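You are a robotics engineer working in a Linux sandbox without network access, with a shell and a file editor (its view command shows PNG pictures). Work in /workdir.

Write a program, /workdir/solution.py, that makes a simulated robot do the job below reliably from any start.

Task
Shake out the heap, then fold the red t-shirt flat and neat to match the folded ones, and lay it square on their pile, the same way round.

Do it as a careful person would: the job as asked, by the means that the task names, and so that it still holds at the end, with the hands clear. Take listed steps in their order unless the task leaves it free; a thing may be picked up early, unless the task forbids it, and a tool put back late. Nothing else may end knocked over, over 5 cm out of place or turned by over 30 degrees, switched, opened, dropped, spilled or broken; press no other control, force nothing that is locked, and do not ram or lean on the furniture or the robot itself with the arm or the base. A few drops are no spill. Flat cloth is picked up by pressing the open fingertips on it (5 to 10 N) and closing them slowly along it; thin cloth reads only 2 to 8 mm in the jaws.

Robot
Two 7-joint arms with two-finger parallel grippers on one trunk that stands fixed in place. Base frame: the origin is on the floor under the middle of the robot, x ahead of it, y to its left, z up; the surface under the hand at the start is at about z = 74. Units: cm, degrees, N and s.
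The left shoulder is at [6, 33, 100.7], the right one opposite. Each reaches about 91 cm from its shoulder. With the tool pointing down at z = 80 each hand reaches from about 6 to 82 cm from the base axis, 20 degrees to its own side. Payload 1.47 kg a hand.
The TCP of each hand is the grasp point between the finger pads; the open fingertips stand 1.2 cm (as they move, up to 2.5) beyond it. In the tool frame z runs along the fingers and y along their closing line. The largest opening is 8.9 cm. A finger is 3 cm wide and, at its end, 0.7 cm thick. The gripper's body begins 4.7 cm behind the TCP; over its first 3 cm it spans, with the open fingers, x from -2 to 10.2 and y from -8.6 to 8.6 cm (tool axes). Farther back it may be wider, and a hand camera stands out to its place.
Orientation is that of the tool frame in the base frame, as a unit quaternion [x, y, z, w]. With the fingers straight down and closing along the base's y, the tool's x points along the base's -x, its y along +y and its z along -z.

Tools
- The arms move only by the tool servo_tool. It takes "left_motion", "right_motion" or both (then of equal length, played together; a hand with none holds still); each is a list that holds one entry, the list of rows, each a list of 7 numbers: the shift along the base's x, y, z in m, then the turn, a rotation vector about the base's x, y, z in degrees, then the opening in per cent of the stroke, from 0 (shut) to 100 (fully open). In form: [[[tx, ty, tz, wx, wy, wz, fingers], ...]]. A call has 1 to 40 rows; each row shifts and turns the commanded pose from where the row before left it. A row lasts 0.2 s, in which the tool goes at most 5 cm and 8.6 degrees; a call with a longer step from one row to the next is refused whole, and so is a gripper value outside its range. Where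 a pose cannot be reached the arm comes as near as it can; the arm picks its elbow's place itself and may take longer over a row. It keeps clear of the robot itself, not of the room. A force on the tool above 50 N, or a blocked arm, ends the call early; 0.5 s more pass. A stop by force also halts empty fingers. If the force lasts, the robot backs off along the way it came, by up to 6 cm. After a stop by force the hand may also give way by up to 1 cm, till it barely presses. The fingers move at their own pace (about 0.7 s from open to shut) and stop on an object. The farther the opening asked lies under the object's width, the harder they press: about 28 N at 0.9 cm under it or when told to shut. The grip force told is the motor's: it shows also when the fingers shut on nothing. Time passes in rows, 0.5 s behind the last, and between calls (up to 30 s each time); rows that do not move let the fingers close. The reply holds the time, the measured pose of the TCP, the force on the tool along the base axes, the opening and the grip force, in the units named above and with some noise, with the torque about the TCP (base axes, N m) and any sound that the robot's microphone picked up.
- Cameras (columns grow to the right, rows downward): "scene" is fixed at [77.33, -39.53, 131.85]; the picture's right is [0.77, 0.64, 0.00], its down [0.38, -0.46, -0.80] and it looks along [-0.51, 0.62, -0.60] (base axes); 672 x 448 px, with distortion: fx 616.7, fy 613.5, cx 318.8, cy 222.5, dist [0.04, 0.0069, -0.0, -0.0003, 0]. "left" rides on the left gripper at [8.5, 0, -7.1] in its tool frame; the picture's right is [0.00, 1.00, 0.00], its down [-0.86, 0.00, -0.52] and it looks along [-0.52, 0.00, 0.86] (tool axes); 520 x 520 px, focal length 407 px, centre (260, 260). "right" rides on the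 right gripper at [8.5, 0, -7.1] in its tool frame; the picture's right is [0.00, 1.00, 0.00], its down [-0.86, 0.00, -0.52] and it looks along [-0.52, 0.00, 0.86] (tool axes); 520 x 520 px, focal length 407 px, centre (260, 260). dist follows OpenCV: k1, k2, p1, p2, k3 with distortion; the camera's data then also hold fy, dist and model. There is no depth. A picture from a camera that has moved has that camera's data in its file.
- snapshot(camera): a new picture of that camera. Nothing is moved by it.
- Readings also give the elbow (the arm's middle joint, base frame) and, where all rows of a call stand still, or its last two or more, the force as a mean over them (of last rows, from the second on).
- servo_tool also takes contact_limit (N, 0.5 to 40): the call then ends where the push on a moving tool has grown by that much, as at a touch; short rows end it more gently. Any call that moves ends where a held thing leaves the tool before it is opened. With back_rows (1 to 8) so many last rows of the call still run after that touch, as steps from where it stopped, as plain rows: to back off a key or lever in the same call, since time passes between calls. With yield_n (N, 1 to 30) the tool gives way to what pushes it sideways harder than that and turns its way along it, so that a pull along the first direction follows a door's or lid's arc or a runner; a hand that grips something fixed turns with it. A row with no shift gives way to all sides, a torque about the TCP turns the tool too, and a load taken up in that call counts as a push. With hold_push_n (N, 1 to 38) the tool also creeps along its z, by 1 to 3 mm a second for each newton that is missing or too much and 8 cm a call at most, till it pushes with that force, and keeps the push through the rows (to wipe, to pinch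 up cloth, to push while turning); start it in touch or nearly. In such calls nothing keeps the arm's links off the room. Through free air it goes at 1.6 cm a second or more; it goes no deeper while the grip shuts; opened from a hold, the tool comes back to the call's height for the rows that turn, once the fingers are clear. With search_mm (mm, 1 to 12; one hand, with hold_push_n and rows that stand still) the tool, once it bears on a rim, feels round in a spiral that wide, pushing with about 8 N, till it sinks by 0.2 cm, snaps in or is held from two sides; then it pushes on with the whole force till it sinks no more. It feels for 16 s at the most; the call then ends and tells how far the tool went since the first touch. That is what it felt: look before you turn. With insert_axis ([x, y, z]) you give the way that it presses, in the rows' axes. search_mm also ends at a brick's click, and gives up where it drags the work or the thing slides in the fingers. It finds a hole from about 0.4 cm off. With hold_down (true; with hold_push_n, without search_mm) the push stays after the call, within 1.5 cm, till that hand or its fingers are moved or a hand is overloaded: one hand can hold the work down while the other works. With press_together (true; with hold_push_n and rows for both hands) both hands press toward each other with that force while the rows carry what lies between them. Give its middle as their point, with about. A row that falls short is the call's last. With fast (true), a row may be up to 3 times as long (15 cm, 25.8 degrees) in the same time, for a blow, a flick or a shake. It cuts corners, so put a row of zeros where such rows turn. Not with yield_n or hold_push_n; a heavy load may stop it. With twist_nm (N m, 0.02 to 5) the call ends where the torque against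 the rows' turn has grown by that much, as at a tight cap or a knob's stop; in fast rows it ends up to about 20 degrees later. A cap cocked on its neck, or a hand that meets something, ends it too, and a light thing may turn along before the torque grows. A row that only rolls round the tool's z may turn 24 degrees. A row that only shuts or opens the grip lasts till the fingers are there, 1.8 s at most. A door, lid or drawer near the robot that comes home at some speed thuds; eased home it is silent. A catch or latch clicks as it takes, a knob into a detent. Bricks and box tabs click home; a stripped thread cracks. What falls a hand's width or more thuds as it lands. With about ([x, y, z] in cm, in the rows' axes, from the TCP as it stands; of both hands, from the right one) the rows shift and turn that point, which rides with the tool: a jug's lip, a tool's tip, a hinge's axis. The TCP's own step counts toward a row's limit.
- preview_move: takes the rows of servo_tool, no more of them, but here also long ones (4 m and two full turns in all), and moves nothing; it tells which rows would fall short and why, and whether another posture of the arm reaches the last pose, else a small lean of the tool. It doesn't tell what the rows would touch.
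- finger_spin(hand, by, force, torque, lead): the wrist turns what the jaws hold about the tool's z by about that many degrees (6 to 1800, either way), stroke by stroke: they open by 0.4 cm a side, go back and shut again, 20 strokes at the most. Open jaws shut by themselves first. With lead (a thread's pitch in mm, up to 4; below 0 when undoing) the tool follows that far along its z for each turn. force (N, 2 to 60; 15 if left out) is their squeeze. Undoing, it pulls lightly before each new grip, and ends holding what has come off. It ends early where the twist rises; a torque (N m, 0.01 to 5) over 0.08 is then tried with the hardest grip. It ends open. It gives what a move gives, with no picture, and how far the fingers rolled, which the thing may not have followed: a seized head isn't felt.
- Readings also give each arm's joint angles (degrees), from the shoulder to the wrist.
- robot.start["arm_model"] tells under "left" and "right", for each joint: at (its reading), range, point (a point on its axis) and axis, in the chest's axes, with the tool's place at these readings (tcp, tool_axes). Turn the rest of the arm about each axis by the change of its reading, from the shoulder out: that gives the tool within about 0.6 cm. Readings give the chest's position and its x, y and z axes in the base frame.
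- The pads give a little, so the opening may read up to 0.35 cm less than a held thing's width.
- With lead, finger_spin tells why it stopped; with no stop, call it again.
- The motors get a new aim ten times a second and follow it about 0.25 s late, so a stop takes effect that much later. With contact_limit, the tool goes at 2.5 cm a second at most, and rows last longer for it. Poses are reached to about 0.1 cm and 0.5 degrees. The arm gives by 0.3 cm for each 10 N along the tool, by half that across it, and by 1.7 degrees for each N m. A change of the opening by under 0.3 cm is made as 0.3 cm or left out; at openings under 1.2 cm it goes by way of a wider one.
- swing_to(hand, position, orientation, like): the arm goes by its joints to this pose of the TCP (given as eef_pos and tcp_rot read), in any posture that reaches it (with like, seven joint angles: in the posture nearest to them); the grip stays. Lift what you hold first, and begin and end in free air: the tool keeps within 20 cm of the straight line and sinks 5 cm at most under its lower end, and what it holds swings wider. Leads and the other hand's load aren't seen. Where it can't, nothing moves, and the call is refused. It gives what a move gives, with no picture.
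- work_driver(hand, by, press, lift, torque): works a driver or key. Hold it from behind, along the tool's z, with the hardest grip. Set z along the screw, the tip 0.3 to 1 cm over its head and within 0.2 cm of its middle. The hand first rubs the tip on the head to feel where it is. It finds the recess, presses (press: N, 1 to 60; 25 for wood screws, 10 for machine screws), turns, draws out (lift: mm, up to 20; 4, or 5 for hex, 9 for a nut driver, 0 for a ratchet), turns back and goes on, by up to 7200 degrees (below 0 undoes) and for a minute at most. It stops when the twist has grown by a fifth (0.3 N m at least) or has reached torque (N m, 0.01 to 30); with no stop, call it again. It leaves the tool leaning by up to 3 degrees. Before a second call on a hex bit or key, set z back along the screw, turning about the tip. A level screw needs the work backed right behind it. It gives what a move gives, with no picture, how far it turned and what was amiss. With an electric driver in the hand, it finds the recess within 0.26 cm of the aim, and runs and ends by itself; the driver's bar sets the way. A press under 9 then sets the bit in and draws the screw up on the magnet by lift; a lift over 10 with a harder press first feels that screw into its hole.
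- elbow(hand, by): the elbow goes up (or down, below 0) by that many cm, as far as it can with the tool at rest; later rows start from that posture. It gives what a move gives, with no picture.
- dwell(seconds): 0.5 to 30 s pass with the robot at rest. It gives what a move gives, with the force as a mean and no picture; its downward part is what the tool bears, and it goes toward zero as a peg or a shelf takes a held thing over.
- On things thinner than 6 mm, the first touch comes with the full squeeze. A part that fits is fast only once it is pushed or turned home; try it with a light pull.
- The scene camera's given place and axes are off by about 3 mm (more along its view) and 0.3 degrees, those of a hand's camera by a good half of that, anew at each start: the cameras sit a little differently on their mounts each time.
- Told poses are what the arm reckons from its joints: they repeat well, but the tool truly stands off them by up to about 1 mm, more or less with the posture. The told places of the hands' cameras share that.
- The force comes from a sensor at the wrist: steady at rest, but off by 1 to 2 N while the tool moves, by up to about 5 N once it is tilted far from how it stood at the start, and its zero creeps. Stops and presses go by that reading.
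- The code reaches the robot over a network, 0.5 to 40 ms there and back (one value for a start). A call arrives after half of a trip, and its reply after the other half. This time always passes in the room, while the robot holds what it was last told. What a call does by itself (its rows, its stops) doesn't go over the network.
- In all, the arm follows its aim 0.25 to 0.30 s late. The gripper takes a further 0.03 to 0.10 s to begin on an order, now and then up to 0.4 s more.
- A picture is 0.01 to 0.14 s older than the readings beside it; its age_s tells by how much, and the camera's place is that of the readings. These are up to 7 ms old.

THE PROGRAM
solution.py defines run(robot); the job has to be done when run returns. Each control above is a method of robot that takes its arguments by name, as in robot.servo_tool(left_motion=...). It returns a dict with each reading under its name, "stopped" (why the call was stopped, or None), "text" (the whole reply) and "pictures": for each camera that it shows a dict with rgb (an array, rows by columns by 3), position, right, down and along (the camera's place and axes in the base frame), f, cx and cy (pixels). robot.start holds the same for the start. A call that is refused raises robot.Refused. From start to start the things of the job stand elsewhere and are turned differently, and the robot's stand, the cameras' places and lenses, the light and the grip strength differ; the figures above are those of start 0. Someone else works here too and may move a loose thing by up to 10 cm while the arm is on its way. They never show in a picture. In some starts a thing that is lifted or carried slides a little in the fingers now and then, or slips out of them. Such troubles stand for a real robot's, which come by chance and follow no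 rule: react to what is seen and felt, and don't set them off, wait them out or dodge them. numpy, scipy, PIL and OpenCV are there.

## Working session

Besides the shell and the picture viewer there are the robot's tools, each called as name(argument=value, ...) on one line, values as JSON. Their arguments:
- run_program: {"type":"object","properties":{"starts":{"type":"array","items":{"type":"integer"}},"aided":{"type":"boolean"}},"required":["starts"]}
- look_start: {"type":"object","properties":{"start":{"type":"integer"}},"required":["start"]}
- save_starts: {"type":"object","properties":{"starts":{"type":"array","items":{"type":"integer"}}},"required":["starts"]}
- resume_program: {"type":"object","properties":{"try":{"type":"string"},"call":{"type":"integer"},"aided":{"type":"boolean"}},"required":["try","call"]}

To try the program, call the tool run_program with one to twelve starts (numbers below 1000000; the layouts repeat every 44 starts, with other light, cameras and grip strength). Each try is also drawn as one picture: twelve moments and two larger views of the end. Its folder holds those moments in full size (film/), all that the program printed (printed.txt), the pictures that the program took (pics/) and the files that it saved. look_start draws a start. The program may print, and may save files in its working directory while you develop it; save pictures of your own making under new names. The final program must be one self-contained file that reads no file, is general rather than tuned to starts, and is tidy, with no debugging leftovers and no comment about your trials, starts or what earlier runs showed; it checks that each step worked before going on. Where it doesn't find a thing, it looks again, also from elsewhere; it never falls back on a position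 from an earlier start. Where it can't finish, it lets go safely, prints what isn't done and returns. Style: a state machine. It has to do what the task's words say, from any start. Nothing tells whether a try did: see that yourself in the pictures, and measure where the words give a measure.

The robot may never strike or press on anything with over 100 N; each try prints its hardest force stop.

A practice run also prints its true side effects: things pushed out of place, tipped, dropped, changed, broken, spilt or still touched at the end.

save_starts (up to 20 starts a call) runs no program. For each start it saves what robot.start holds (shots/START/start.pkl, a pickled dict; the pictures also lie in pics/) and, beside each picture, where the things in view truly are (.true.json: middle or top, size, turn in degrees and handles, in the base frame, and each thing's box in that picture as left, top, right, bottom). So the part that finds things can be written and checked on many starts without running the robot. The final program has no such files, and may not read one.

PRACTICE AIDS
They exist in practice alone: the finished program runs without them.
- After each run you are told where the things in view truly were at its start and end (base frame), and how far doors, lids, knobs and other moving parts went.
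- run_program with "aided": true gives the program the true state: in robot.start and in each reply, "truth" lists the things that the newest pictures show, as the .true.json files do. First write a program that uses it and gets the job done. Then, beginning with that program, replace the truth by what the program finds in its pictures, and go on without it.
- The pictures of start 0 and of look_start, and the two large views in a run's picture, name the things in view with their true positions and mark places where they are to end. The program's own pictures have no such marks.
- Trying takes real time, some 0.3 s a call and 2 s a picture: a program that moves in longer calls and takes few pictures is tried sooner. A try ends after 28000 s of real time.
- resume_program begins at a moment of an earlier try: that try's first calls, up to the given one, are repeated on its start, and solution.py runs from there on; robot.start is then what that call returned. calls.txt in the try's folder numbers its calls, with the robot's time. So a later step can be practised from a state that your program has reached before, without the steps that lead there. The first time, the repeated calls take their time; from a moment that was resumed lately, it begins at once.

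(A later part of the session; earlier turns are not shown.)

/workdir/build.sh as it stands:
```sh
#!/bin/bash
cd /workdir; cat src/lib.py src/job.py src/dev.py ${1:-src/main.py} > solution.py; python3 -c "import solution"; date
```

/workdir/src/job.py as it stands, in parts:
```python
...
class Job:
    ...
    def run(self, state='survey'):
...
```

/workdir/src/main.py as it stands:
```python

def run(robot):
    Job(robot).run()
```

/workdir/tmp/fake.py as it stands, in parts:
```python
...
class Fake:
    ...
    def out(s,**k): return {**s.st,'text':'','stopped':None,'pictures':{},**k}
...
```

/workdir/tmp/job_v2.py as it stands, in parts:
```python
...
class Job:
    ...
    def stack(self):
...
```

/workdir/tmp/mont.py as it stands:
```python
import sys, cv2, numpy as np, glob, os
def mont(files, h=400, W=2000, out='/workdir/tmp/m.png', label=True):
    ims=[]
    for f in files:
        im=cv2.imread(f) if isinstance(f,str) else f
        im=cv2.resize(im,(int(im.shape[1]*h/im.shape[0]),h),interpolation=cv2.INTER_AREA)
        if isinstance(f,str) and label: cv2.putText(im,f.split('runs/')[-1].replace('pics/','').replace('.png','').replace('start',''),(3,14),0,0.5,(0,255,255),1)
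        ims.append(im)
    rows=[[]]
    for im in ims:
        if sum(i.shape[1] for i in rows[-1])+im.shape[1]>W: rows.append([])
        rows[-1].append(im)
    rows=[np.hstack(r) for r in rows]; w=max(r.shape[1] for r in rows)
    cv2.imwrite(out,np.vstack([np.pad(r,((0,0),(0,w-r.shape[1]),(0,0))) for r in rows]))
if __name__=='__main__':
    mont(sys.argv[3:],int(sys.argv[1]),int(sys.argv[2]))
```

```bash
cd /workdir && cat > tmp/f2.py <<'EOF'
import sys; sys.path[:0]=['/workdir','/workdir/tmp']
import fake, solution as S, pickle, numpy as np
R='/workdir/runs/007_start0/'; Q='/workdir/runs/012_start0/'
P=[R+'s003_left.pkl',R+'s004_right.pkl',R+'s006_left.pkl',R+'s007_right.pkl',R+'s017_left.pkl',R+'s031_right.pkl',R+'s045_left.pkl',R+'s046_right.pkl',Q+'s018_left.pkl',Q+'s019_right.pkl']
class F(fake.Fake):
    def snapshot(s,camera):
        if camera=='scene': return s.out(pictures={camera:s.start['pictures']['scene']})
        import inspect
        names=[f.function for f in inspect.stack()]
        if 'look_at_pile' in names: f=R+'s004_right.pkl'
        elif s.pics: f=s.pics.pop(0)
        else: f=Q+('s018_left.pkl' if camera=='left' else 's019_right.pkl')
        return s.out(pictures={camera:pickle.load(open(f,'rb'))['pic']})
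r=F(P,'/workdir/shots/0/start.pkl')
S.run(r)
EOF
./build.sh; cd tmp/w && rm -f log.txt && time python3 ../f2.py
```

```text
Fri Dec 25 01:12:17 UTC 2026
D span 86.0
D fit [ 62.5 -12.6] -46 101 held [-61.8  21.6] print 34.625
L span 67.0
L fit [ 63.1 -21. ] -85 -88 length [-66.3  -2.2] sides [-24.7  19.6] print 34.1875
H span 45.3
push 90 [  2.  -14.2] -> [ 56.9 -37. ] -29
  at [ 56.2 -51.5] -17 goal [ 54. -37.] -40
push 90 [  2.  -14.2] -> [ 56.9 -37. ] -29
  at [ 56.2 -51.5] -17 goal [ 54. -37.] -40
push 90 [  2.  -14.2] -> [ 56.9 -37. ] -29
  at [ 56.2 -51.5] -17 goal [ 54. -37.] -40
push 90 [  2.  -14.2] -> [ 56.9 -37. ] -29
  at [ 56.2 -51.5] -17 goal [ 54. -37.] -40
push 90 [  2.  -14.2] -> [ 56.9 -37. ] -29
  at [ 56.2 -51.5] -17 goal [ 54. -37.] -40
half [69.7 22.5] 2 0 line [-37.1  -2.4] sides [-26.6  21.9]
   REACH left [ 36. -48. 130.] 65.6
   REACH left [ 36. -51. 131.] 69.1
   REACH left [ 36. -54. 133.] 72.6
   REACH left [ 36. -57. 134.] 75.0
   REACH left [ 36. -60. 135.] 77.8
P widths 0.3 0.3 pull 0.0
   REACH left [ 36. -59. 134.] 77.1
   REACH left [ 36. -59. 133.] 76.7
   REACH left [ 37. -58. 132.] 75.7
   REACH left [ 37. -57. 131.] 74.2
   REACH left [ 37. -56. 130.] 73.1
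   REACH left [ 38. -54. 127.] 70.2
   REACH left [ 39. -51. 124.] 67.4
   REACH left [ 40. -48. 121.] 64.9
   REACH left [ 39. -51.  92.] 64.9
   REACH left [ 38. -54.  89.] 67.4
   REACH left [ 37. -56.  85.] 70.0
   REACH left [ 37. -57.  84.] 70.8
   REACH left [ 37. -57.  84.] 72.0
   REACH left [ 37. -58.  83.] 72.6
   REACH left [ 37. -58.  82.] 72.3
   REACH left [ 36. -59.  82.] 72.6
   REACH left [ 36. -59.  82.] 72.6
   REACH left [ 36. -59.  82.] 72.6
   REACH left [ 36. -58.  85.] 71.1
   REACH left [ 36. -57.  88.] 69.7
   REACH left [ 36. -56.  91.] 68.5
   REACH left [ 36. -51.  91.] 64.2
packet length [array([0., 0.]), array([0., 0.]), array([0., 0.]), array([0., 0.])] width [array([38.2, 82.2]), array([0., 0.]), array([0., 0.])]
truth top None
real	0m1.625s
user	0m1.644s
sys	0m0.225s
```

run_program(starts=[0,1,2,9], aided=true)

```text
start 0: the program ran to its end; ended at 198 s after 101 calls; force stops 0; side effects: shirt pile was pushed out of place; picture: runs/013_start0/film.png
truly, at the start (base frame, cm): red work t-shirt middle [50.7, -3.7, 78.4], its own corners (two of the hem, then the upper outer ends) [[41.3, -4.5, 74.3], [51.7, -1.9, 74.2], [42.6, -16.2, 75.2], [43.8, 2.2, 74.1]], the middle of its top edge [61.6, -6.9, 74.4], 12% lying open; folded red t-shirt middle [56.4, -51.2, 76.9], turned -106.0 degrees; folded red t-shirt middle [57.9, -50.5, 74.9], turned -109.0 degrees
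truly, at the end (base frame, cm): red work t-shirt middle [49.2, 22.8, 74.7], its own corners (two of the hem, then the upper outer ends) [[63.0, 46.2, 74.2], [62.9, 0.9, 74.4], [56.9, -4.8, 74.1], [57.3, 50.1, 74.4]], the middle of its top edge [67.4, 23.3, 74.2], 50% lying open
D span 73.0300554566406
D fit [ 62.7 -12.5] -47 94 held [-62.5  20.3] print 34.625
L span 57.060031545732606
L fit [ 62.6 -19.4] -88 -92 length [-64.4  -2.1] sides [-24.3  19.5] print 35.0625
H span 42.4
push 90 [  3.  -14.2] -> [ 57.3 -31.2] -29
  at [ 58.7 -34.7] -29 goal [ 54. -31.] -40
push 180 [17.5 -0. ] -> [ 53.1 -32.5] -34
  at [ 58.7 -34.6] -29 goal [ 54. -31.] -40
push 180 [17.5 -0. ] -> [ 53.1 -32.4] -34
  at [ 58.6 -34.7] -29 goal [ 54. -31.] -40
push 180 [17.5 -0. ] -> [ 53.  -32.5] -34
  at [ 58.6 -34.6] -29 goal [ 54. -31.] -40
push 180 [17.5 -0. ] -> [ 53.  -32.5] -34
  at [ 58.6 -34.6] -29 goal [ 54. -31.] -40
half [68.7 23.4] 2 -1 line [-36.1  -3.1] sides [-25.2  23.1]
SLIPPED in fold_sides

start 1: the program crashed; ended at 158 s after 72 calls; force stops 2, the hardest at 50 N; side effects: shirt pile was pushed out of place; shirt pile was pushed out of place; picture: runs/013_start1/film.png
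truly, at the start (base frame, cm): red work t-shirt middle [47.3, -13.2, 78.4], its own corners (two of the hem, then the upper outer ends) [[56.7, -12.5, 74.3], [46.3, -15.1, 74.2], [55.4, -0.7, 75.2], [54.2, -19.2, 74.1]], the middle of its top edge [36.4, -10.1, 74.4], 12% lying open
truly, at the end (base frame, cm): red work t-shirt middle [44.9, 23.4, 74.8], its own corners (two of the hem, then the upper outer ends) [[58.5, 44.0, 74.2], [53.0, 3.5, 74.2], [53.1, -1.5, 74.1], [49.6, 48.7, 73.8]], the middle of its top edge [63.7, 26.3, 74.2], 50% lying open; folded red t-shirt middle [58.5, -39.3, 74.9], turned -104.0 degrees; folded red t-shirt middle [57.3, -32.0, 76.9], turned -110.0 degrees
D span 70.74000636132287
D fit [ 51.5 -12. ] -46 92 held [-53.5  22.5] print 27.5
L span 53.22004603530515
L fit [ 60.4 -20.6] -88 -92 length [-55.1  -2.1] sides [-24.3  17.8] print 34.75
H span 42.8
push 90 [  3.  -14.2] -> [ 54.9 -30.1] -18
  at [ 57.6 -31.8] -19 goal [ 50. -31.] -40
push 180 [17.5 -0. ] -> [ 49.7 -31. ] -33
Traceback (most recent call last):
  File "solution.py", line 788, in run
    Job(robot).run()
    ~~~~~~~~~~~~~~^^
  File "solution.py", line 727, in run
    state = getattr(self, state)()
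  File "solution.py", line 664, in draw_pile
    self.slide_pile(goal, PILE_Z, 2.5)
    ~~~~~~~~~~~~~~~^^^^^^^^^^^^^^^^^^^
  File "solution.py", line 547, in slide_pile
    self.pile = self.look_at_pile(self.push_pile(goal), z)
                ~~~~~~~~~~~~~~~~~^^^^^^^^^^^^^^^^^^^^^^^^^
  File "solution.py", line 448, in look_at_pile
    return self.find_pile(self.hands.picture('right'), z)
           ~~~~~~~~~~~~~~^^^^^^^^^^^^^^^^^^^^^^^^^^^^^^^^
  File "solution.py", line 441, in find_pile
    print('pile', frame.origin, frame.angle, score)
                  ^^^^^^^^^^^^
AttributeError: 'NoneType' object has no attribute 'origin'

start 2: the program ran to its end; ended at 106 s after 54 calls; force stops 3, the hardest at 79 N; side effects: none; picture: runs/013_start2/film.png
truly, at the start (base frame, cm): red work t-shirt middle [40.7, -3.7, 78.4], its own corners (two of the hem, then the upper outer ends) [[31.3, -4.5, 74.3], [41.7, -1.9, 74.2], [32.6, -16.2, 75.2], [33.8, 2.2, 74.1]], the middle of its top edge [51.6, -6.9, 74.4], 12% lying open; folded red t-shirt middle [53.0, -47.8, 76.9], turned -92.0 degrees; folded red t-shirt middle [54.7, -47.7, 74.9], turned -95.0 degrees
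truly, at the end (base frame, cm): red work t-shirt middle [51.9, 11.5, 74.5], its own corners (two of the hem, then the upper outer ends) [[69.8, 46.6, 74.3], [35.4, 46.3, 74.2], [22.2, -4.7, 74.1], [60.2, -4.9, 74.1]], the middle of its top edge [51.9, -18.6, 74.2], 82% lying open
D span 73.74061024971246
D fit [ 57.8 -14. ] -47 98 held [-63.5  20.8] print 30.3125
L span 58.540246839247274
L fit [ 53.9 -20.3] -89 -90 length [-65.5  -1.8] sides [-24.1  19.4] print 32.75
SLIPPED in fold_half

start 9: the program ran to its end; ended at 203 s after 102 calls; force stops 0; side effects: shirt pile was pushed out of place; picture: runs/013_start9/film.png
truly, at the start (base frame, cm): red work t-shirt middle [57.4, -13.2, 78.4], its own corners (two of the hem, then the upper outer ends) [[66.7, -12.5, 74.3], [56.3, -15.1, 74.2], [65.4, -0.7, 75.2], [64.2, -19.2, 74.1]], the middle of its top edge [46.4, -10.1, 74.4], 12% lying open; folded red t-shirt middle [60.7, -50.8, 76.9], turned -88.0 degrees; folded red t-shirt middle [62.4, -50.2, 74.9], turned -91.0 degrees
truly, at the end (base frame, cm): red work t-shirt middle [54.0, 23.5, 74.9], its own corners (two of the hem, then the upper outer ends) [[66.4, 41.7, 74.1], [62.5, 3.0, 74.2], [59.1, -2.2, 74.1], [62.4, 48.7, 73.8]], the middle of its top edge [71.6, 25.1, 74.2], 48% lying open
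D span 70.5901197052392
D fit [ 60.6 -14.7] -49 92 held [-56.4  20.7] print 27.6875
L span 54.06004531999581
L fit [ 61.5 -21.7] -91 -95 length [-55.6  -1.9] sides [-25.   18.1] print 34.1875
H span 42.9
push 90 [ -0.  -14.2] -> [ 58.8 -27.7] -32
  at [ 61.1 -31.3] -32 goal [ 57. -28.] -40
push 180 [17.5 -0. ] -> [ 56.2 -28.7] -34
  at [ 61.  -31.3] -32 goal [ 57. -28.] -40
push 180 [17.5 -0. ] -> [ 56.6 -28.9] -34
  at [ 61.  -31.3] -32 goal [ 57. -28.] -40
push 180 [17.5 -0. ] -> [ 56.6 -28.9] -34
  at [ 61.  -31.4] -32 goal [ 57. -28.] -40
push 180 [17.5 -0. ] -> [ 56.2 -28.7] -35
  at [ 61.  -31.3] -32 goal [ 57. -28.] -40
half [72.7 25.3] 1 -2 line [-35.3  -2.6] sides [-26.4  20.1]
SLIPPED in fold_sides
```

```bash
cd /workdir && ls runs/013_start1/*.png && python3 tmp/mont.py 330 2000 runs/013_start{0,1,2,9}/*_{diag,flat,halved}.png
```

```text
runs/013_start1/004_pile.png
runs/013_start1/007_heap.png
runs/013_start1/017_tail.png
runs/013_start1/030_diag.png
runs/013_start1/044_flat.png
runs/013_start1/060_halved.png
runs/013_start1/062_pile.png
runs/013_start1/067_pile.png
runs/013_start1/film.png[ WARN:0@0.086] global loadsave.cpp:275 findDecoder imread_('runs/013_start2/*_halved.png'): can't open/read file: check file path/integrity
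Traceback (most recent call last):
  File "/workdir/tmp/mont.py", line 16, in <module>
    mont(sys.argv[3:],int(sys.argv[1]),int(sys.argv[2]))
    ~~~~^^^^^^^^^^^^^^^^^^^^^^^^^^^^^^^^^^^^^^^^^^^^^^^^
  File "/workdir/tmp/mont.py", line 6, in mont
    im=cv2.resize(im,(int(im.shape[1]*h/im.shape[0]),h),interpolation=cv2.INTER_AREA)
                          ^^^^^^^^
AttributeError: 'NoneType' object has no attribute 'shape'
```

View /workdir/tmp/m.png

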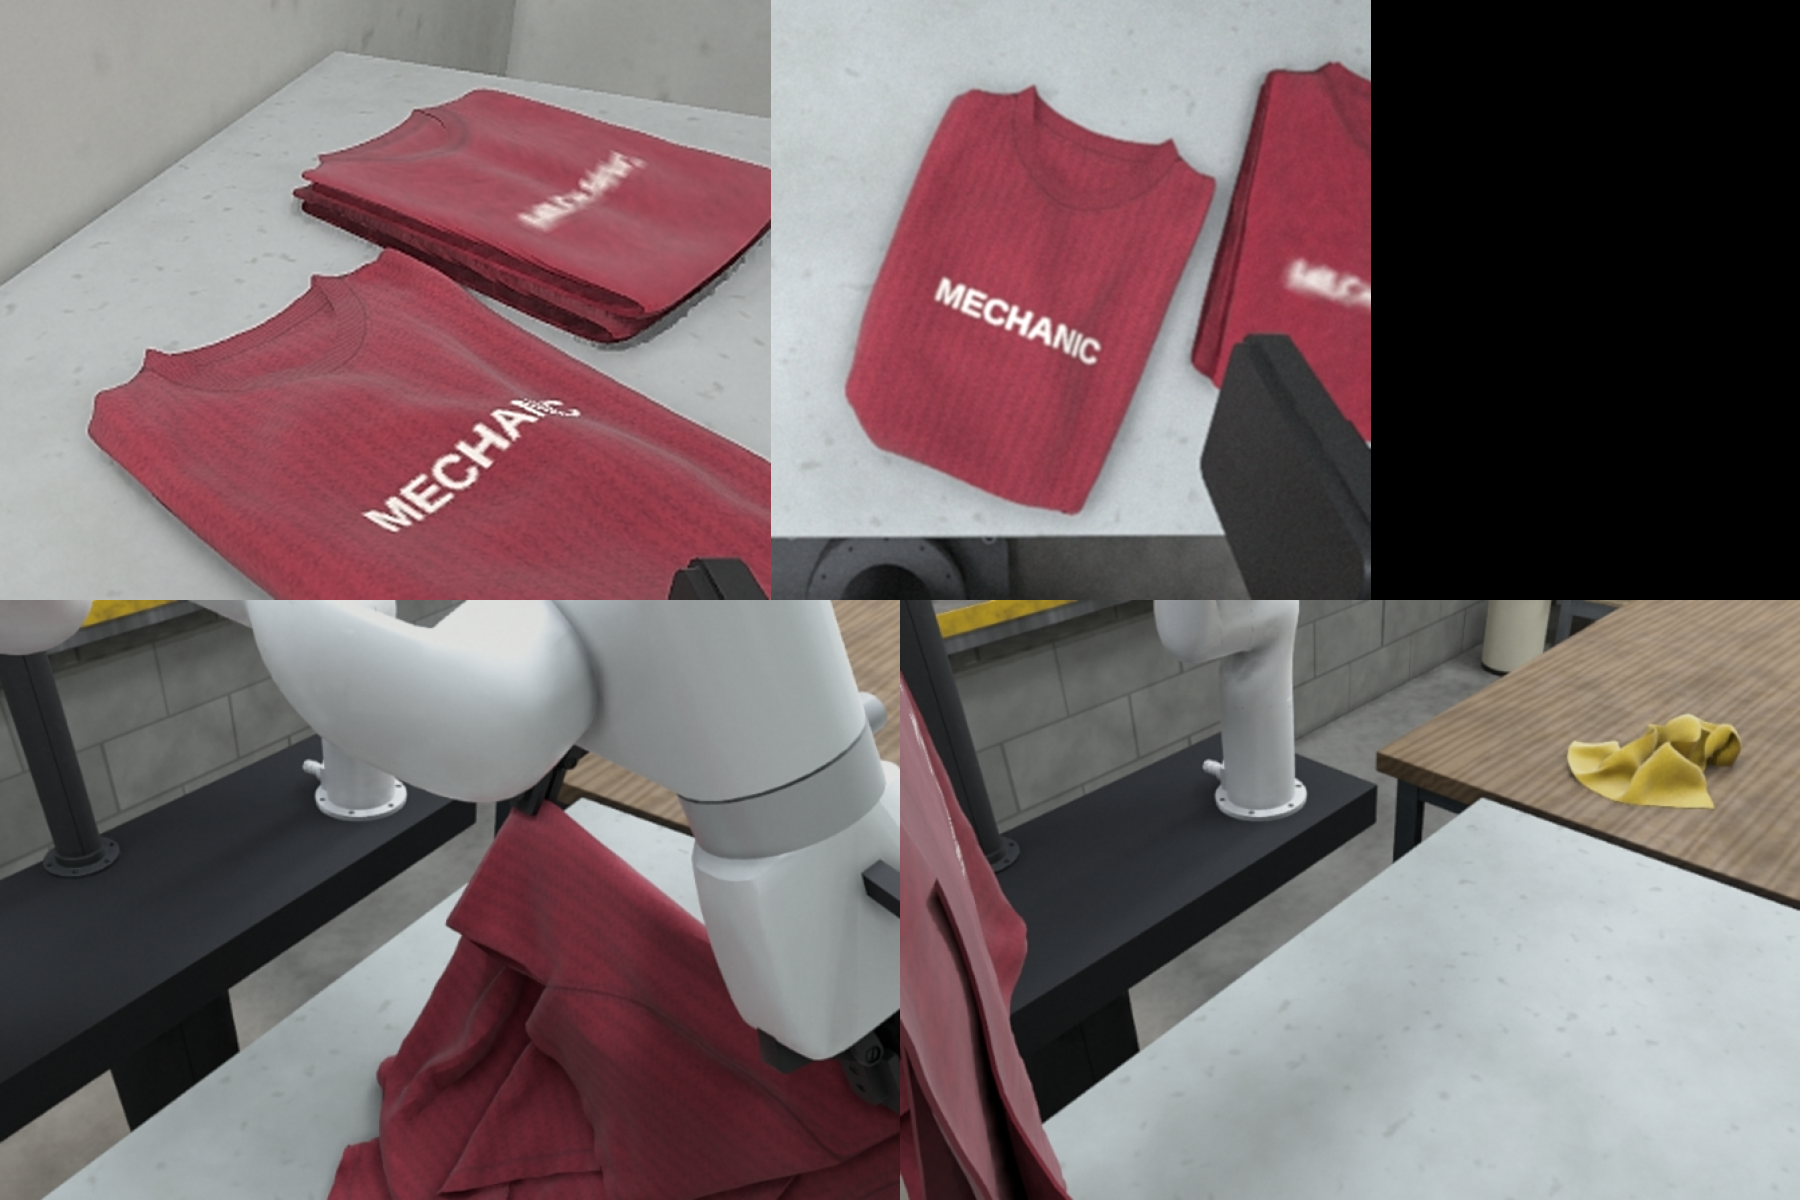

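```bash
cd /workdir && sed -i 's/mont(sys.argv\[3:\]/mont([f for f in sys.argv[3:] if os.path.exists(f)]/' tmp/mont.py && python3 tmp/mont.py 330 1800 runs/013_start0/*_{tail,diag,flat,halved}.png runs/013_start1/*_{tail,diag,flat,halved}.png runs/013_start9/*_{tail,diag,flat,halved}.png runs/013_start2/*_{tail,diag,flat}.png
```

```text
(no output)
```

View /workdir/tmp/m.png

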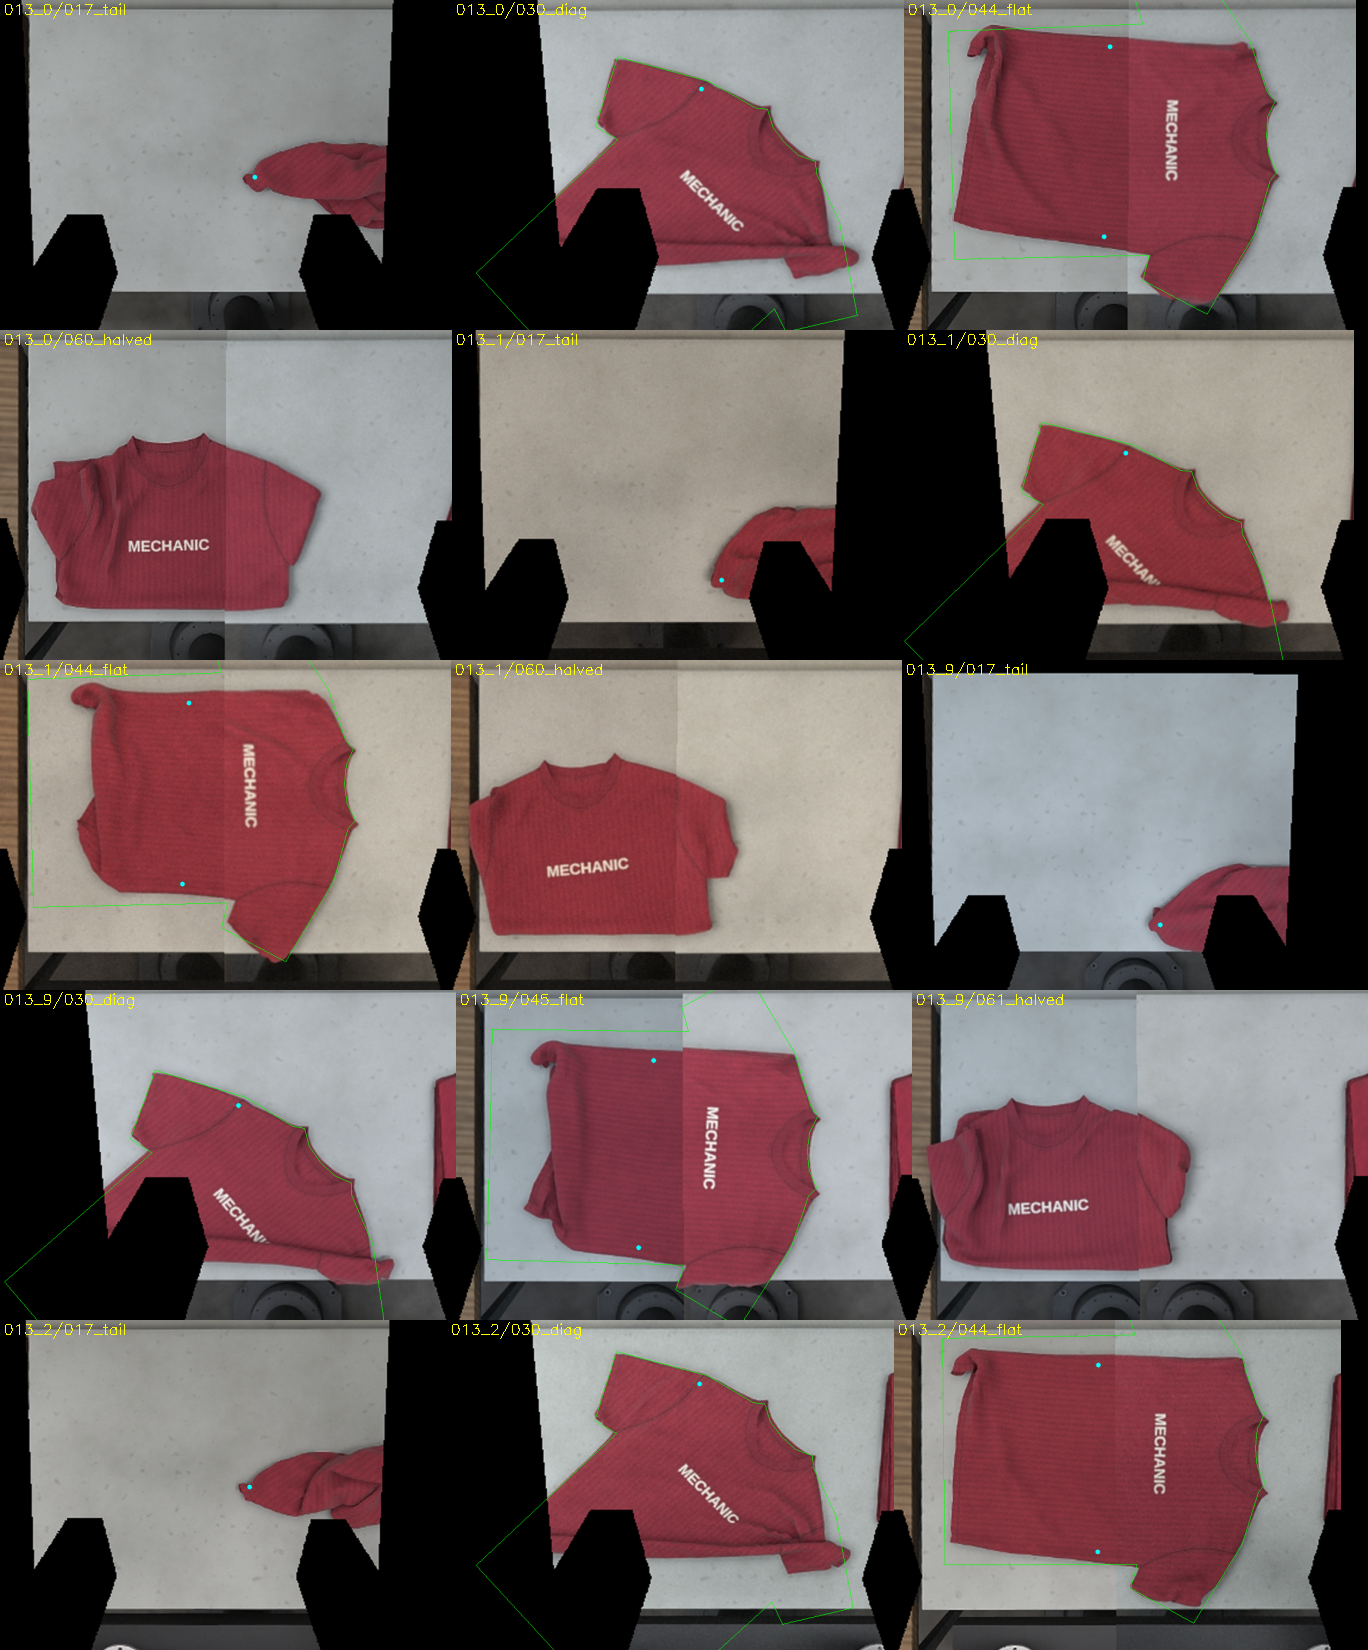

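```bash
cd /workdir && sed -n '/STATE fold_half/,$p' runs/013_start2/log.txt | cut -c1-220; echo; sed -n '/STATE draw_pile/,$p' runs/013_start1/log.txt | cut -c1-220; echo;  sed -n '/STATE fold_sides/,$p' runs/013_start0/log.txt | cut -c1-220; ls runs/007_start1/*.png
```

```text
STATE fold_half
#42 servo n=12  t=92.8 (+3.2, wall 3/598) 
     l [ 36.3  30.6 133.2] F[0.  0.1 0.2] w8.87 j[ -3 -48   4 110   3  78   1] e[-12  32 124]
     r [ 36.4  -7.3 133.1] F[ 0.2 -0.6  0.5] w8.87 j[-81  26 158  90 -49  99  64] e[  9 -41 129]
     TEXT stops so far: 1, the hardest at 50 N
#43 snap left
#44 snap right
L fit [ 53.9 -20.3] -89 -90 length [-65.5  -1.8] sides [-24.1  19.4] print 32.75
== flat H [[69.8, 46.6, 74.3], [35.4, 46.3, 74.2]] S [[22.2, -4.7, 74.1], [60.2, -4.9, 74.1]] N [51.9, -18.6, 74.2] open 0.82 top 77.4
#45 servo n=16  t=96.3 (+3.5, wall 2/601) STOP stopped in row 14 (left hand): the force on the tool passed its limit at 79 N (the readings are from after the stop); the commanded pose is now the measured one
     l [70.4 15.6 90.3] F[ 0.   0.4 -0.7] w5.0 j[  3  37  17  79 -13  58  23] e[ 28  30 121]
     r [31.9 14.3 90.8] F[-2.6  0.5 -1.6] w5.0 j[-80 -21 138 106  14  58  52] e[  7 -19 127]
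     TEXT stops so far: 2, the hardest at 79 N | stopped in row 14 (left hand): the force on the tool passed its limit at 79 N (the readings are from after the stop); the commanded pose is now the measured one
#46 servo n=4 {'hold_push_n': 7.0, 'insert_axis': [0, 0, -1]} t=97.7 (+1.4, wall 1/603) 
     l [70.3 15.6 90.2] F[-4.8  1.5  2.8] w5.0 j[  3  38  17  78 -13  59  23] e[ 28  30 121]
     r [32.2 14.2 90. ] F[-0.2  0.2 -0.1] w5.0 j[-81 -22 138 107  15  57  51] e[  7 -18 126]
     TEXT stops so far: 2, the hardest at 79 N
#47 servo n=4 {'hold_push_n': 7.0, 'insert_axis': [0, 0, -1]} t=99.2 (+1.5, wall 1/604) 
     l [70.3 15.6 89.7] F[-12.9   2.2   6.9] w5.0 j[  3  38  17  78 -13  58  23] e[ 28  30 121]
     r [32.2 14.3 88.8] F[ 0.  -0.1  0. ] w5.0 j[-81 -23 138 108  16  55  50] e[  7 -18 126]
     TEXT stops so far: 2, the hardest at 79 N
#48 servo n=4 {'hold_push_n': 7.0, 'insert_axis': [0, 0, -1]} t=100.6 (+1.4, wall 1/605) 
     l [70.3 15.6 89.2] F[-6.   1.9  2.9] w5.0 j[  3  38  17  79 -13  58  23] e[ 28  30 121]
     r [32.1 14.3 87.7] F[-0.2  0.2  0. ] w5.0 j[-81 -24 138 108  17  54  50] e[  7 -17 126]
     TEXT stops so far: 2, the hardest at 79 N
#49 servo n=4 {'hold_push_n': 7.0, 'insert_axis': [0, 0, -1]} t=102.0 (+1.4, wall 1/606) 
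     l [70.3 15.6 88.6] F[-5.4  1.9  1.7] w5.0 j[  3  39  17  79 -13  57  23] e[ 28  30 120]
     r [32.1 14.3 86.5] F[-0.1  0.3 -0.1] w5.0 j[-81 -25 138 109  18  53  49] e[  7 -17 125]
     TEXT stops so far: 2, the hardest at 79 N
#50 servo n=5 {'hold_push_n': 7.0, 'insert_axis': [0, 0, -1]} t=104.5 (+2.5, wall 3/609) 
     l [70.3 15.6 88.3] F[-5.   1.4  2.8] w0.0 j[  3  39  17  79 -13  56  23] e[ 28  30 120]
     r [32.2 14.3 85.8] F[-0.1  0.1  0.4] w0.0 j[-81 -26 139 109  19  52  49] e[  7 -16 125]
     TEXT stops so far: 2, the hardest at 79 N
#51 servo n=8  t=105.5 (+1.0, wall 1/610) STOP stopped in row 2 (left hand): the force on the tool passed its limit at 63 N (the readings are from after the stop); the commanded pose is now the measured one
     l [70.8 15.  87.8] F[-1.7  0.4  0.6] w0.0 j[  3  38  16  84 -13  50  26] e[ 28  30 121]
     r [32.3 13.7 86.2] F[ 2.8 -1.5  1.8] w0.0 j[-80 -25 137 110  20  52  48] e[  7 -17 126]
     TEXT stops so far: 3, the hardest at 79 N | stopped in row 2 (left hand): the force on the tool passed its limit at 63 N (the readings are from after the stop); the commanded pose is now the measured one
SLIPPED in fold_half
#52 snap scene
#53 snap left
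#54 snap right
==  H [[69.8, 46.6, 74.3], [35.4, 46.3, 74.2]] S [[22.2, -4.7, 74.1], [60.2, -4.9, 74.1]] N [51.9, -18.6, 74.2] open 0.82 top 77.4

STATE draw_pile
#58 servo n=13  t=133.6 (+3.2, wall 2/867) 
     l [ 42.4  26.2 133.1] F[ 0.3  0.2 -0.3] w8.88 j[  0 -37   8 105  -1  73   9] e[ -8  32 127]
     r [ 42.1 -11.8 133.1] F[-0.6  1.   0.2] w8.88 j[ -1 -29  27  96  -4  75  26] e[ -4 -31 129]
     TEXT stops so far: 1, the hardest at 50 N
#59 snap left
#60 snap right
== halved H [[58.5, 44.0, 74.2], [53.0, 3.5, 74.2]] S [[53.1, -1.5, 74.1], [49.6, 48.7, 73.8]] N [63.7, 26.3, 74.2] open 0.5 top 77.5
#61 servo n=10  t=137.2 (+3.6, wall 2/871) 
     r [ 53.  -54.9 133. ] F[-0.9  0.9  0.5] w8.88 j[ -4  -3 -27  72  16  81 -30] e[  9 -36 130]
     TEXT stops so far: 1, the hardest at 50 N
#62 snap right
pile [ 59.  -55.2] -3.0305845292985225 115.99822392237468
== pile H [[58.5, 44.0, 74.2], [53.0, 3.5, 74.2]] S [[53.1, -1.5, 74.1], [49.6, 48.7, 73.8]] N [63.7, 26.3, 74.2] open 0.5 top 77.5
#63 servo n=15  t=140.3 (+3.1, wall 3/875) 
     r [ 59.5 -71.6  97. ] F[-0.3  0.8 -0.6] w8.88 j[ -39   61  -18   25   34  104 -116] e[ 27 -52 111]
     TEXT right hand out of reach, approached as far as the arm can: row 11 (row 11: the arm is stretched; short by 4.0 cm and 7.0 degrees) | stops so far: 1, the hardest at 50 N
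#64 servo n=23  t=145.5 (+5.2, wall 5/880) 
     r [ 53.1 -47.3  77.3] F[ 0.2 -9.8 16.3] w9.07 j[  -2   25  -22  121   43   44 -127] e[ 23 -35 125]
     TEXT stops so far: 1, the hardest at 50 N
#65 servo n=8  t=146.8 (+1.3, wall 2/882) STOP stopped in row 4 (right hand): the held thing left the tool; the commanded pose is now the measured one
     r [ 51.4 -48.   86.6] F[-0.4  0.3 -1.2] w8.88 j[  -2   14  -26  119   31   58 -119] e[ 17 -36 128]
     TEXT stops so far: 1, the hardest at 50 N | stopped in row 4 (right hand): the held thing left the tool; the commanded pose is now the measured one
push 90 [  3.  -14.2] -> [ 54.9 -30.1] -18
#66 servo n=11  t=149.6 (+2.8, wall 2/884) 
     r [ 48.9 -30.2 133. ] F[-0.4  0.8 -0.3] w8.88 j[ -8 -23   9  92   3  77   1] e[ -1 -31 130]
     TEXT stops so far: 1, the hardest at 50 N
#67 snap right
pile [ 57.6 -31.8] -18.69058877393101 77.45899112405986
== pile H [[58.5, 44.0, 74.2], [53.0, 3.5, 74.2]] S [[53.1, -1.5, 74.1], [49.6, 48.7, 73.8]] N [63.7, 26.3, 74.2] open 0.5 top 77.5
  at [ 57.6 -31.8] -19 goal [ 50. -31.] -40
#68 servo n=23  t=153.2 (+3.6, wall 3/887) 
     r [ 68.8 -36.  104.6] F[-0.2  0.4 -0.2] w8.88 j[ -11   54    4   23   16  110 -110] e[ 32 -38 114]
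     TEXT right hand out of reach, approached as far as the arm can: row 14 (row 14: the arm is stretched; short by 2.3 cm and 7.0 degrees) | stops so far: 1, the hardest at 50 N
#69 servo n=22  t=154.2 (+1.0, wall 1/888) 
     r [ 69.2 -36.1 102.5] F[-0.3 -0.3 -0.2] w8.88 j[ -11   57    5   21   14  110 -114] e[ 33 -38 112]
     TEXT right hand out of reach, approached as far as the arm can: row 2 (row 2: the arm is stretched; short by 2.1 cm and 4.0 degrees) | stops so far: 1, the hardest at 50 N
#70 servo n=18  t=156.2 (+2.0, wall 2/890) STOP stopped in row 7 (right hand): the force on the tool passed its limit at 50 N (the readings are from after the stop); the commanded pose is now the measured one
     r [ 68.2 -42.1  79.5] F[-0.2 -0.9  0.4] w8.88 j[ -12   89   -3   -2   12  111 -153] e[ 35 -39  96]
     TEXT stops so far: 2, the hardest at 50 N | stopped in row 7 (right hand): the force on the tool passed its limit at 50 N (the readings are from after the stop); the commanded pose is now the measured one
push 180 [17.5 -0. ] -> [ 49.7 -31. ] -33
#71 servo n=18  t=157.8 (+1.6, wall 2/892) 
     r [ 68.  -42.   80.5] F[ 0.  -0.3 -0.6] w8.88 j[ -12   89   -2   -3   12  112 -151] e[ 35 -40  96]
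     TEXT right hand out of reach, approached as far as the arm can: row 1 (row 1: joint 4 at its end (1 is at the shoulder); short by 2.3 cm and 5.0 degrees) | stops so far: 2, the hardest at 50 N
#72 snap right

STATE fold_sides
#88 servo n=6  t=183.9 (+1.8, wall 1/850) 
     l [ 47.   30.9 133.1] F[ 0.3  0.  -0.6] w8.84 j[ -5 -31   5 101   2  69   0] e[ -4  32 128]
     r [ 47.   -7.2 133. ] F[-0.4 -0.1 -2.3] w8.87 j[-48 -36  53  84  22  77  13] e[ -1 -19 126]
#89 snap left
#90 snap right
half [68.7 23.4] 2 -1 line [-36.1  -3.1] sides [-25.2  23.1]
== half H [[63.0, 46.2, 74.2], [62.9, 0.9, 74.4]] S [[56.9, -4.8, 74.1], [57.3, 50.1, 74.4]] N [67.4, 23.3, 74.2] open 0.5 top 78.7
#91 snap scene
==  H [[63.0, 46.2, 74.2], [62.9, 0.9, 74.4]] S [[56.9, -4.8, 74.1], [57.3, 50.1, 74.4]] N [67.4, 23.3, 74.2] open 0.5 top 78.7
#92 servo n=14  t=187.6 (+3.7, wall 4/855) 
     l [34.7 10.1 89.7] F[ 0.   0.1 -0.4] w4.96 j[  4 -18  34 144  12  50  29] e[  1  30 130]
     r [62.5  9.6 89.5] F[-0.5  0.2 -0.9] w4.96 j[-109  -58  122   66   45   66   19] e[ 19 -10 114]
     TEXT left hand out of reach, approached as far as the arm can: row 11 (row 11: the arm would meet the other arm; short by 0.7 cm and 1.0 degrees)
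#93 servo n=4 {'hold_push_n': 7.0, 'insert_axis': [0, 0, -1]} t=188.9 (+1.3, wall 1/857) 
     l [34.7 10.1 88.5] F[-0.3 -0.1  0. ] w4.96 j[  4 -16  35 145  11  48  29] e[  2  30 130]
     r [62.5  9.5 88.1] F[-0.3 -0.2 -0.9] w4.96 j[-109  -59  122   68   46   65   19] e[ 19  -9 113]
#94 servo n=4 {'hold_push_n': 7.0, 'insert_axis': [0, 0, -1]} t=190.3 (+1.4, wall 1/858) 
     l [34.8 10.1 87.4] F[0.1 0.1 0.1] w4.96 j[  3 -14  35 146  11  46  30] e[  3  30 130]
     r [62.5  9.6 86.8] F[-0.4  0.3 -0.8] w4.96 j[-109  -60  122   68   47   63   18] e[ 19  -9 113]
#95 servo n=4 {'hold_push_n': 7.0, 'insert_axis': [0, 0, -1]} t=191.6 (+1.3, wall 1/859) 
     l [34.8 10.1 86.2] F[ 0.3 -0.1  0.4] w4.96 j[  3 -13  36 147  10  43  31] e[  4  30 130]
     r [62.6  9.4 85.4] F[-0.6 -0.1 -1.1] w4.96 j[-109  -61  123   69   48   62   18] e[ 19  -9 112]
     TEXT the left wrist leant on something, up to 7 N
#96 servo n=4 {'hold_push_n': 7.0, 'insert_axis': [0, 0, -1]} t=193.0 (+1.4, wall 1/860) 
     l [34.9 10.2 85.1] F[0.1 0.  0.3] w4.96 j[  3 -11  36 148   9  41  32] e[  4  30 130]
     r [62.6  9.4 84.1] F[-0.3  0.  -0.7] w4.96 j[-109  -62  123   70   48   61   18] e[ 19  -9 112]
     TEXT the left wrist leant on something, up to 14 N
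#97 servo n=5 {'hold_push_n': 7.0, 'insert_axis': [0, 0, -1]} t=195.1 (+2.1, wall 2/862) 
     l [34.7 10.2 84.6] F[-0.2  0.  -0.1] w0.0 j[  3 -10  36 148   9  40  32] e[  5  30 130]
     r [62.6  9.4 83.4] F[-0.4  0.2 -0.9] w0.0 j[-109  -62  124   71   49   59   17] e[ 19  -8 112]
     TEXT the left wrist leant on something, up to 15 N
#98 servo n=8  t=198.1 (+3.0, wall 4/866) 
     l [ 34.4  17.5 104.1] F[ 0.4 -0.4  0.2] w0.0 j[  5 -38   6 142  30  74   1] e[ -8  34 127]
     r [ 63.1  17.5 103.8] F[-0.8  0.6 -0.8] w0.0 j[-105  -50  119   65   55   56   18] e[ 17 -11 117]
     TEXT the left wrist leant on something, up to 11 N
SLIPPED in fold_sides
#99 snap scene
#100 snap left
#101 snap right
==  H [[63.0, 46.2, 74.2], [62.9, 0.9, 74.4]] S [[56.9, -4.8, 74.1], [57.3, 50.1, 74.4]] N [67.4, 23.3, 74.2] open 0.5 top 78.7
runs/007_start1/007_heap.png
runs/007_start1/017_strip.png
runs/007_start1/031_read.png
runs/007_start1/031_spread.png
runs/007_start1/045_read.png
runs/007_start1/045_spread.png
runs/007_start1/059_read.png
runs/007_start1/059_spread.png
runs/007_start1/073_read.png
runs/007_start1/film.png
```

```bash
cd /workdir && python3 tmp/mont.py 330 1800 runs/007_start1/0*.png runs/007_start9/0*.png
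```

```text
(no output)
```

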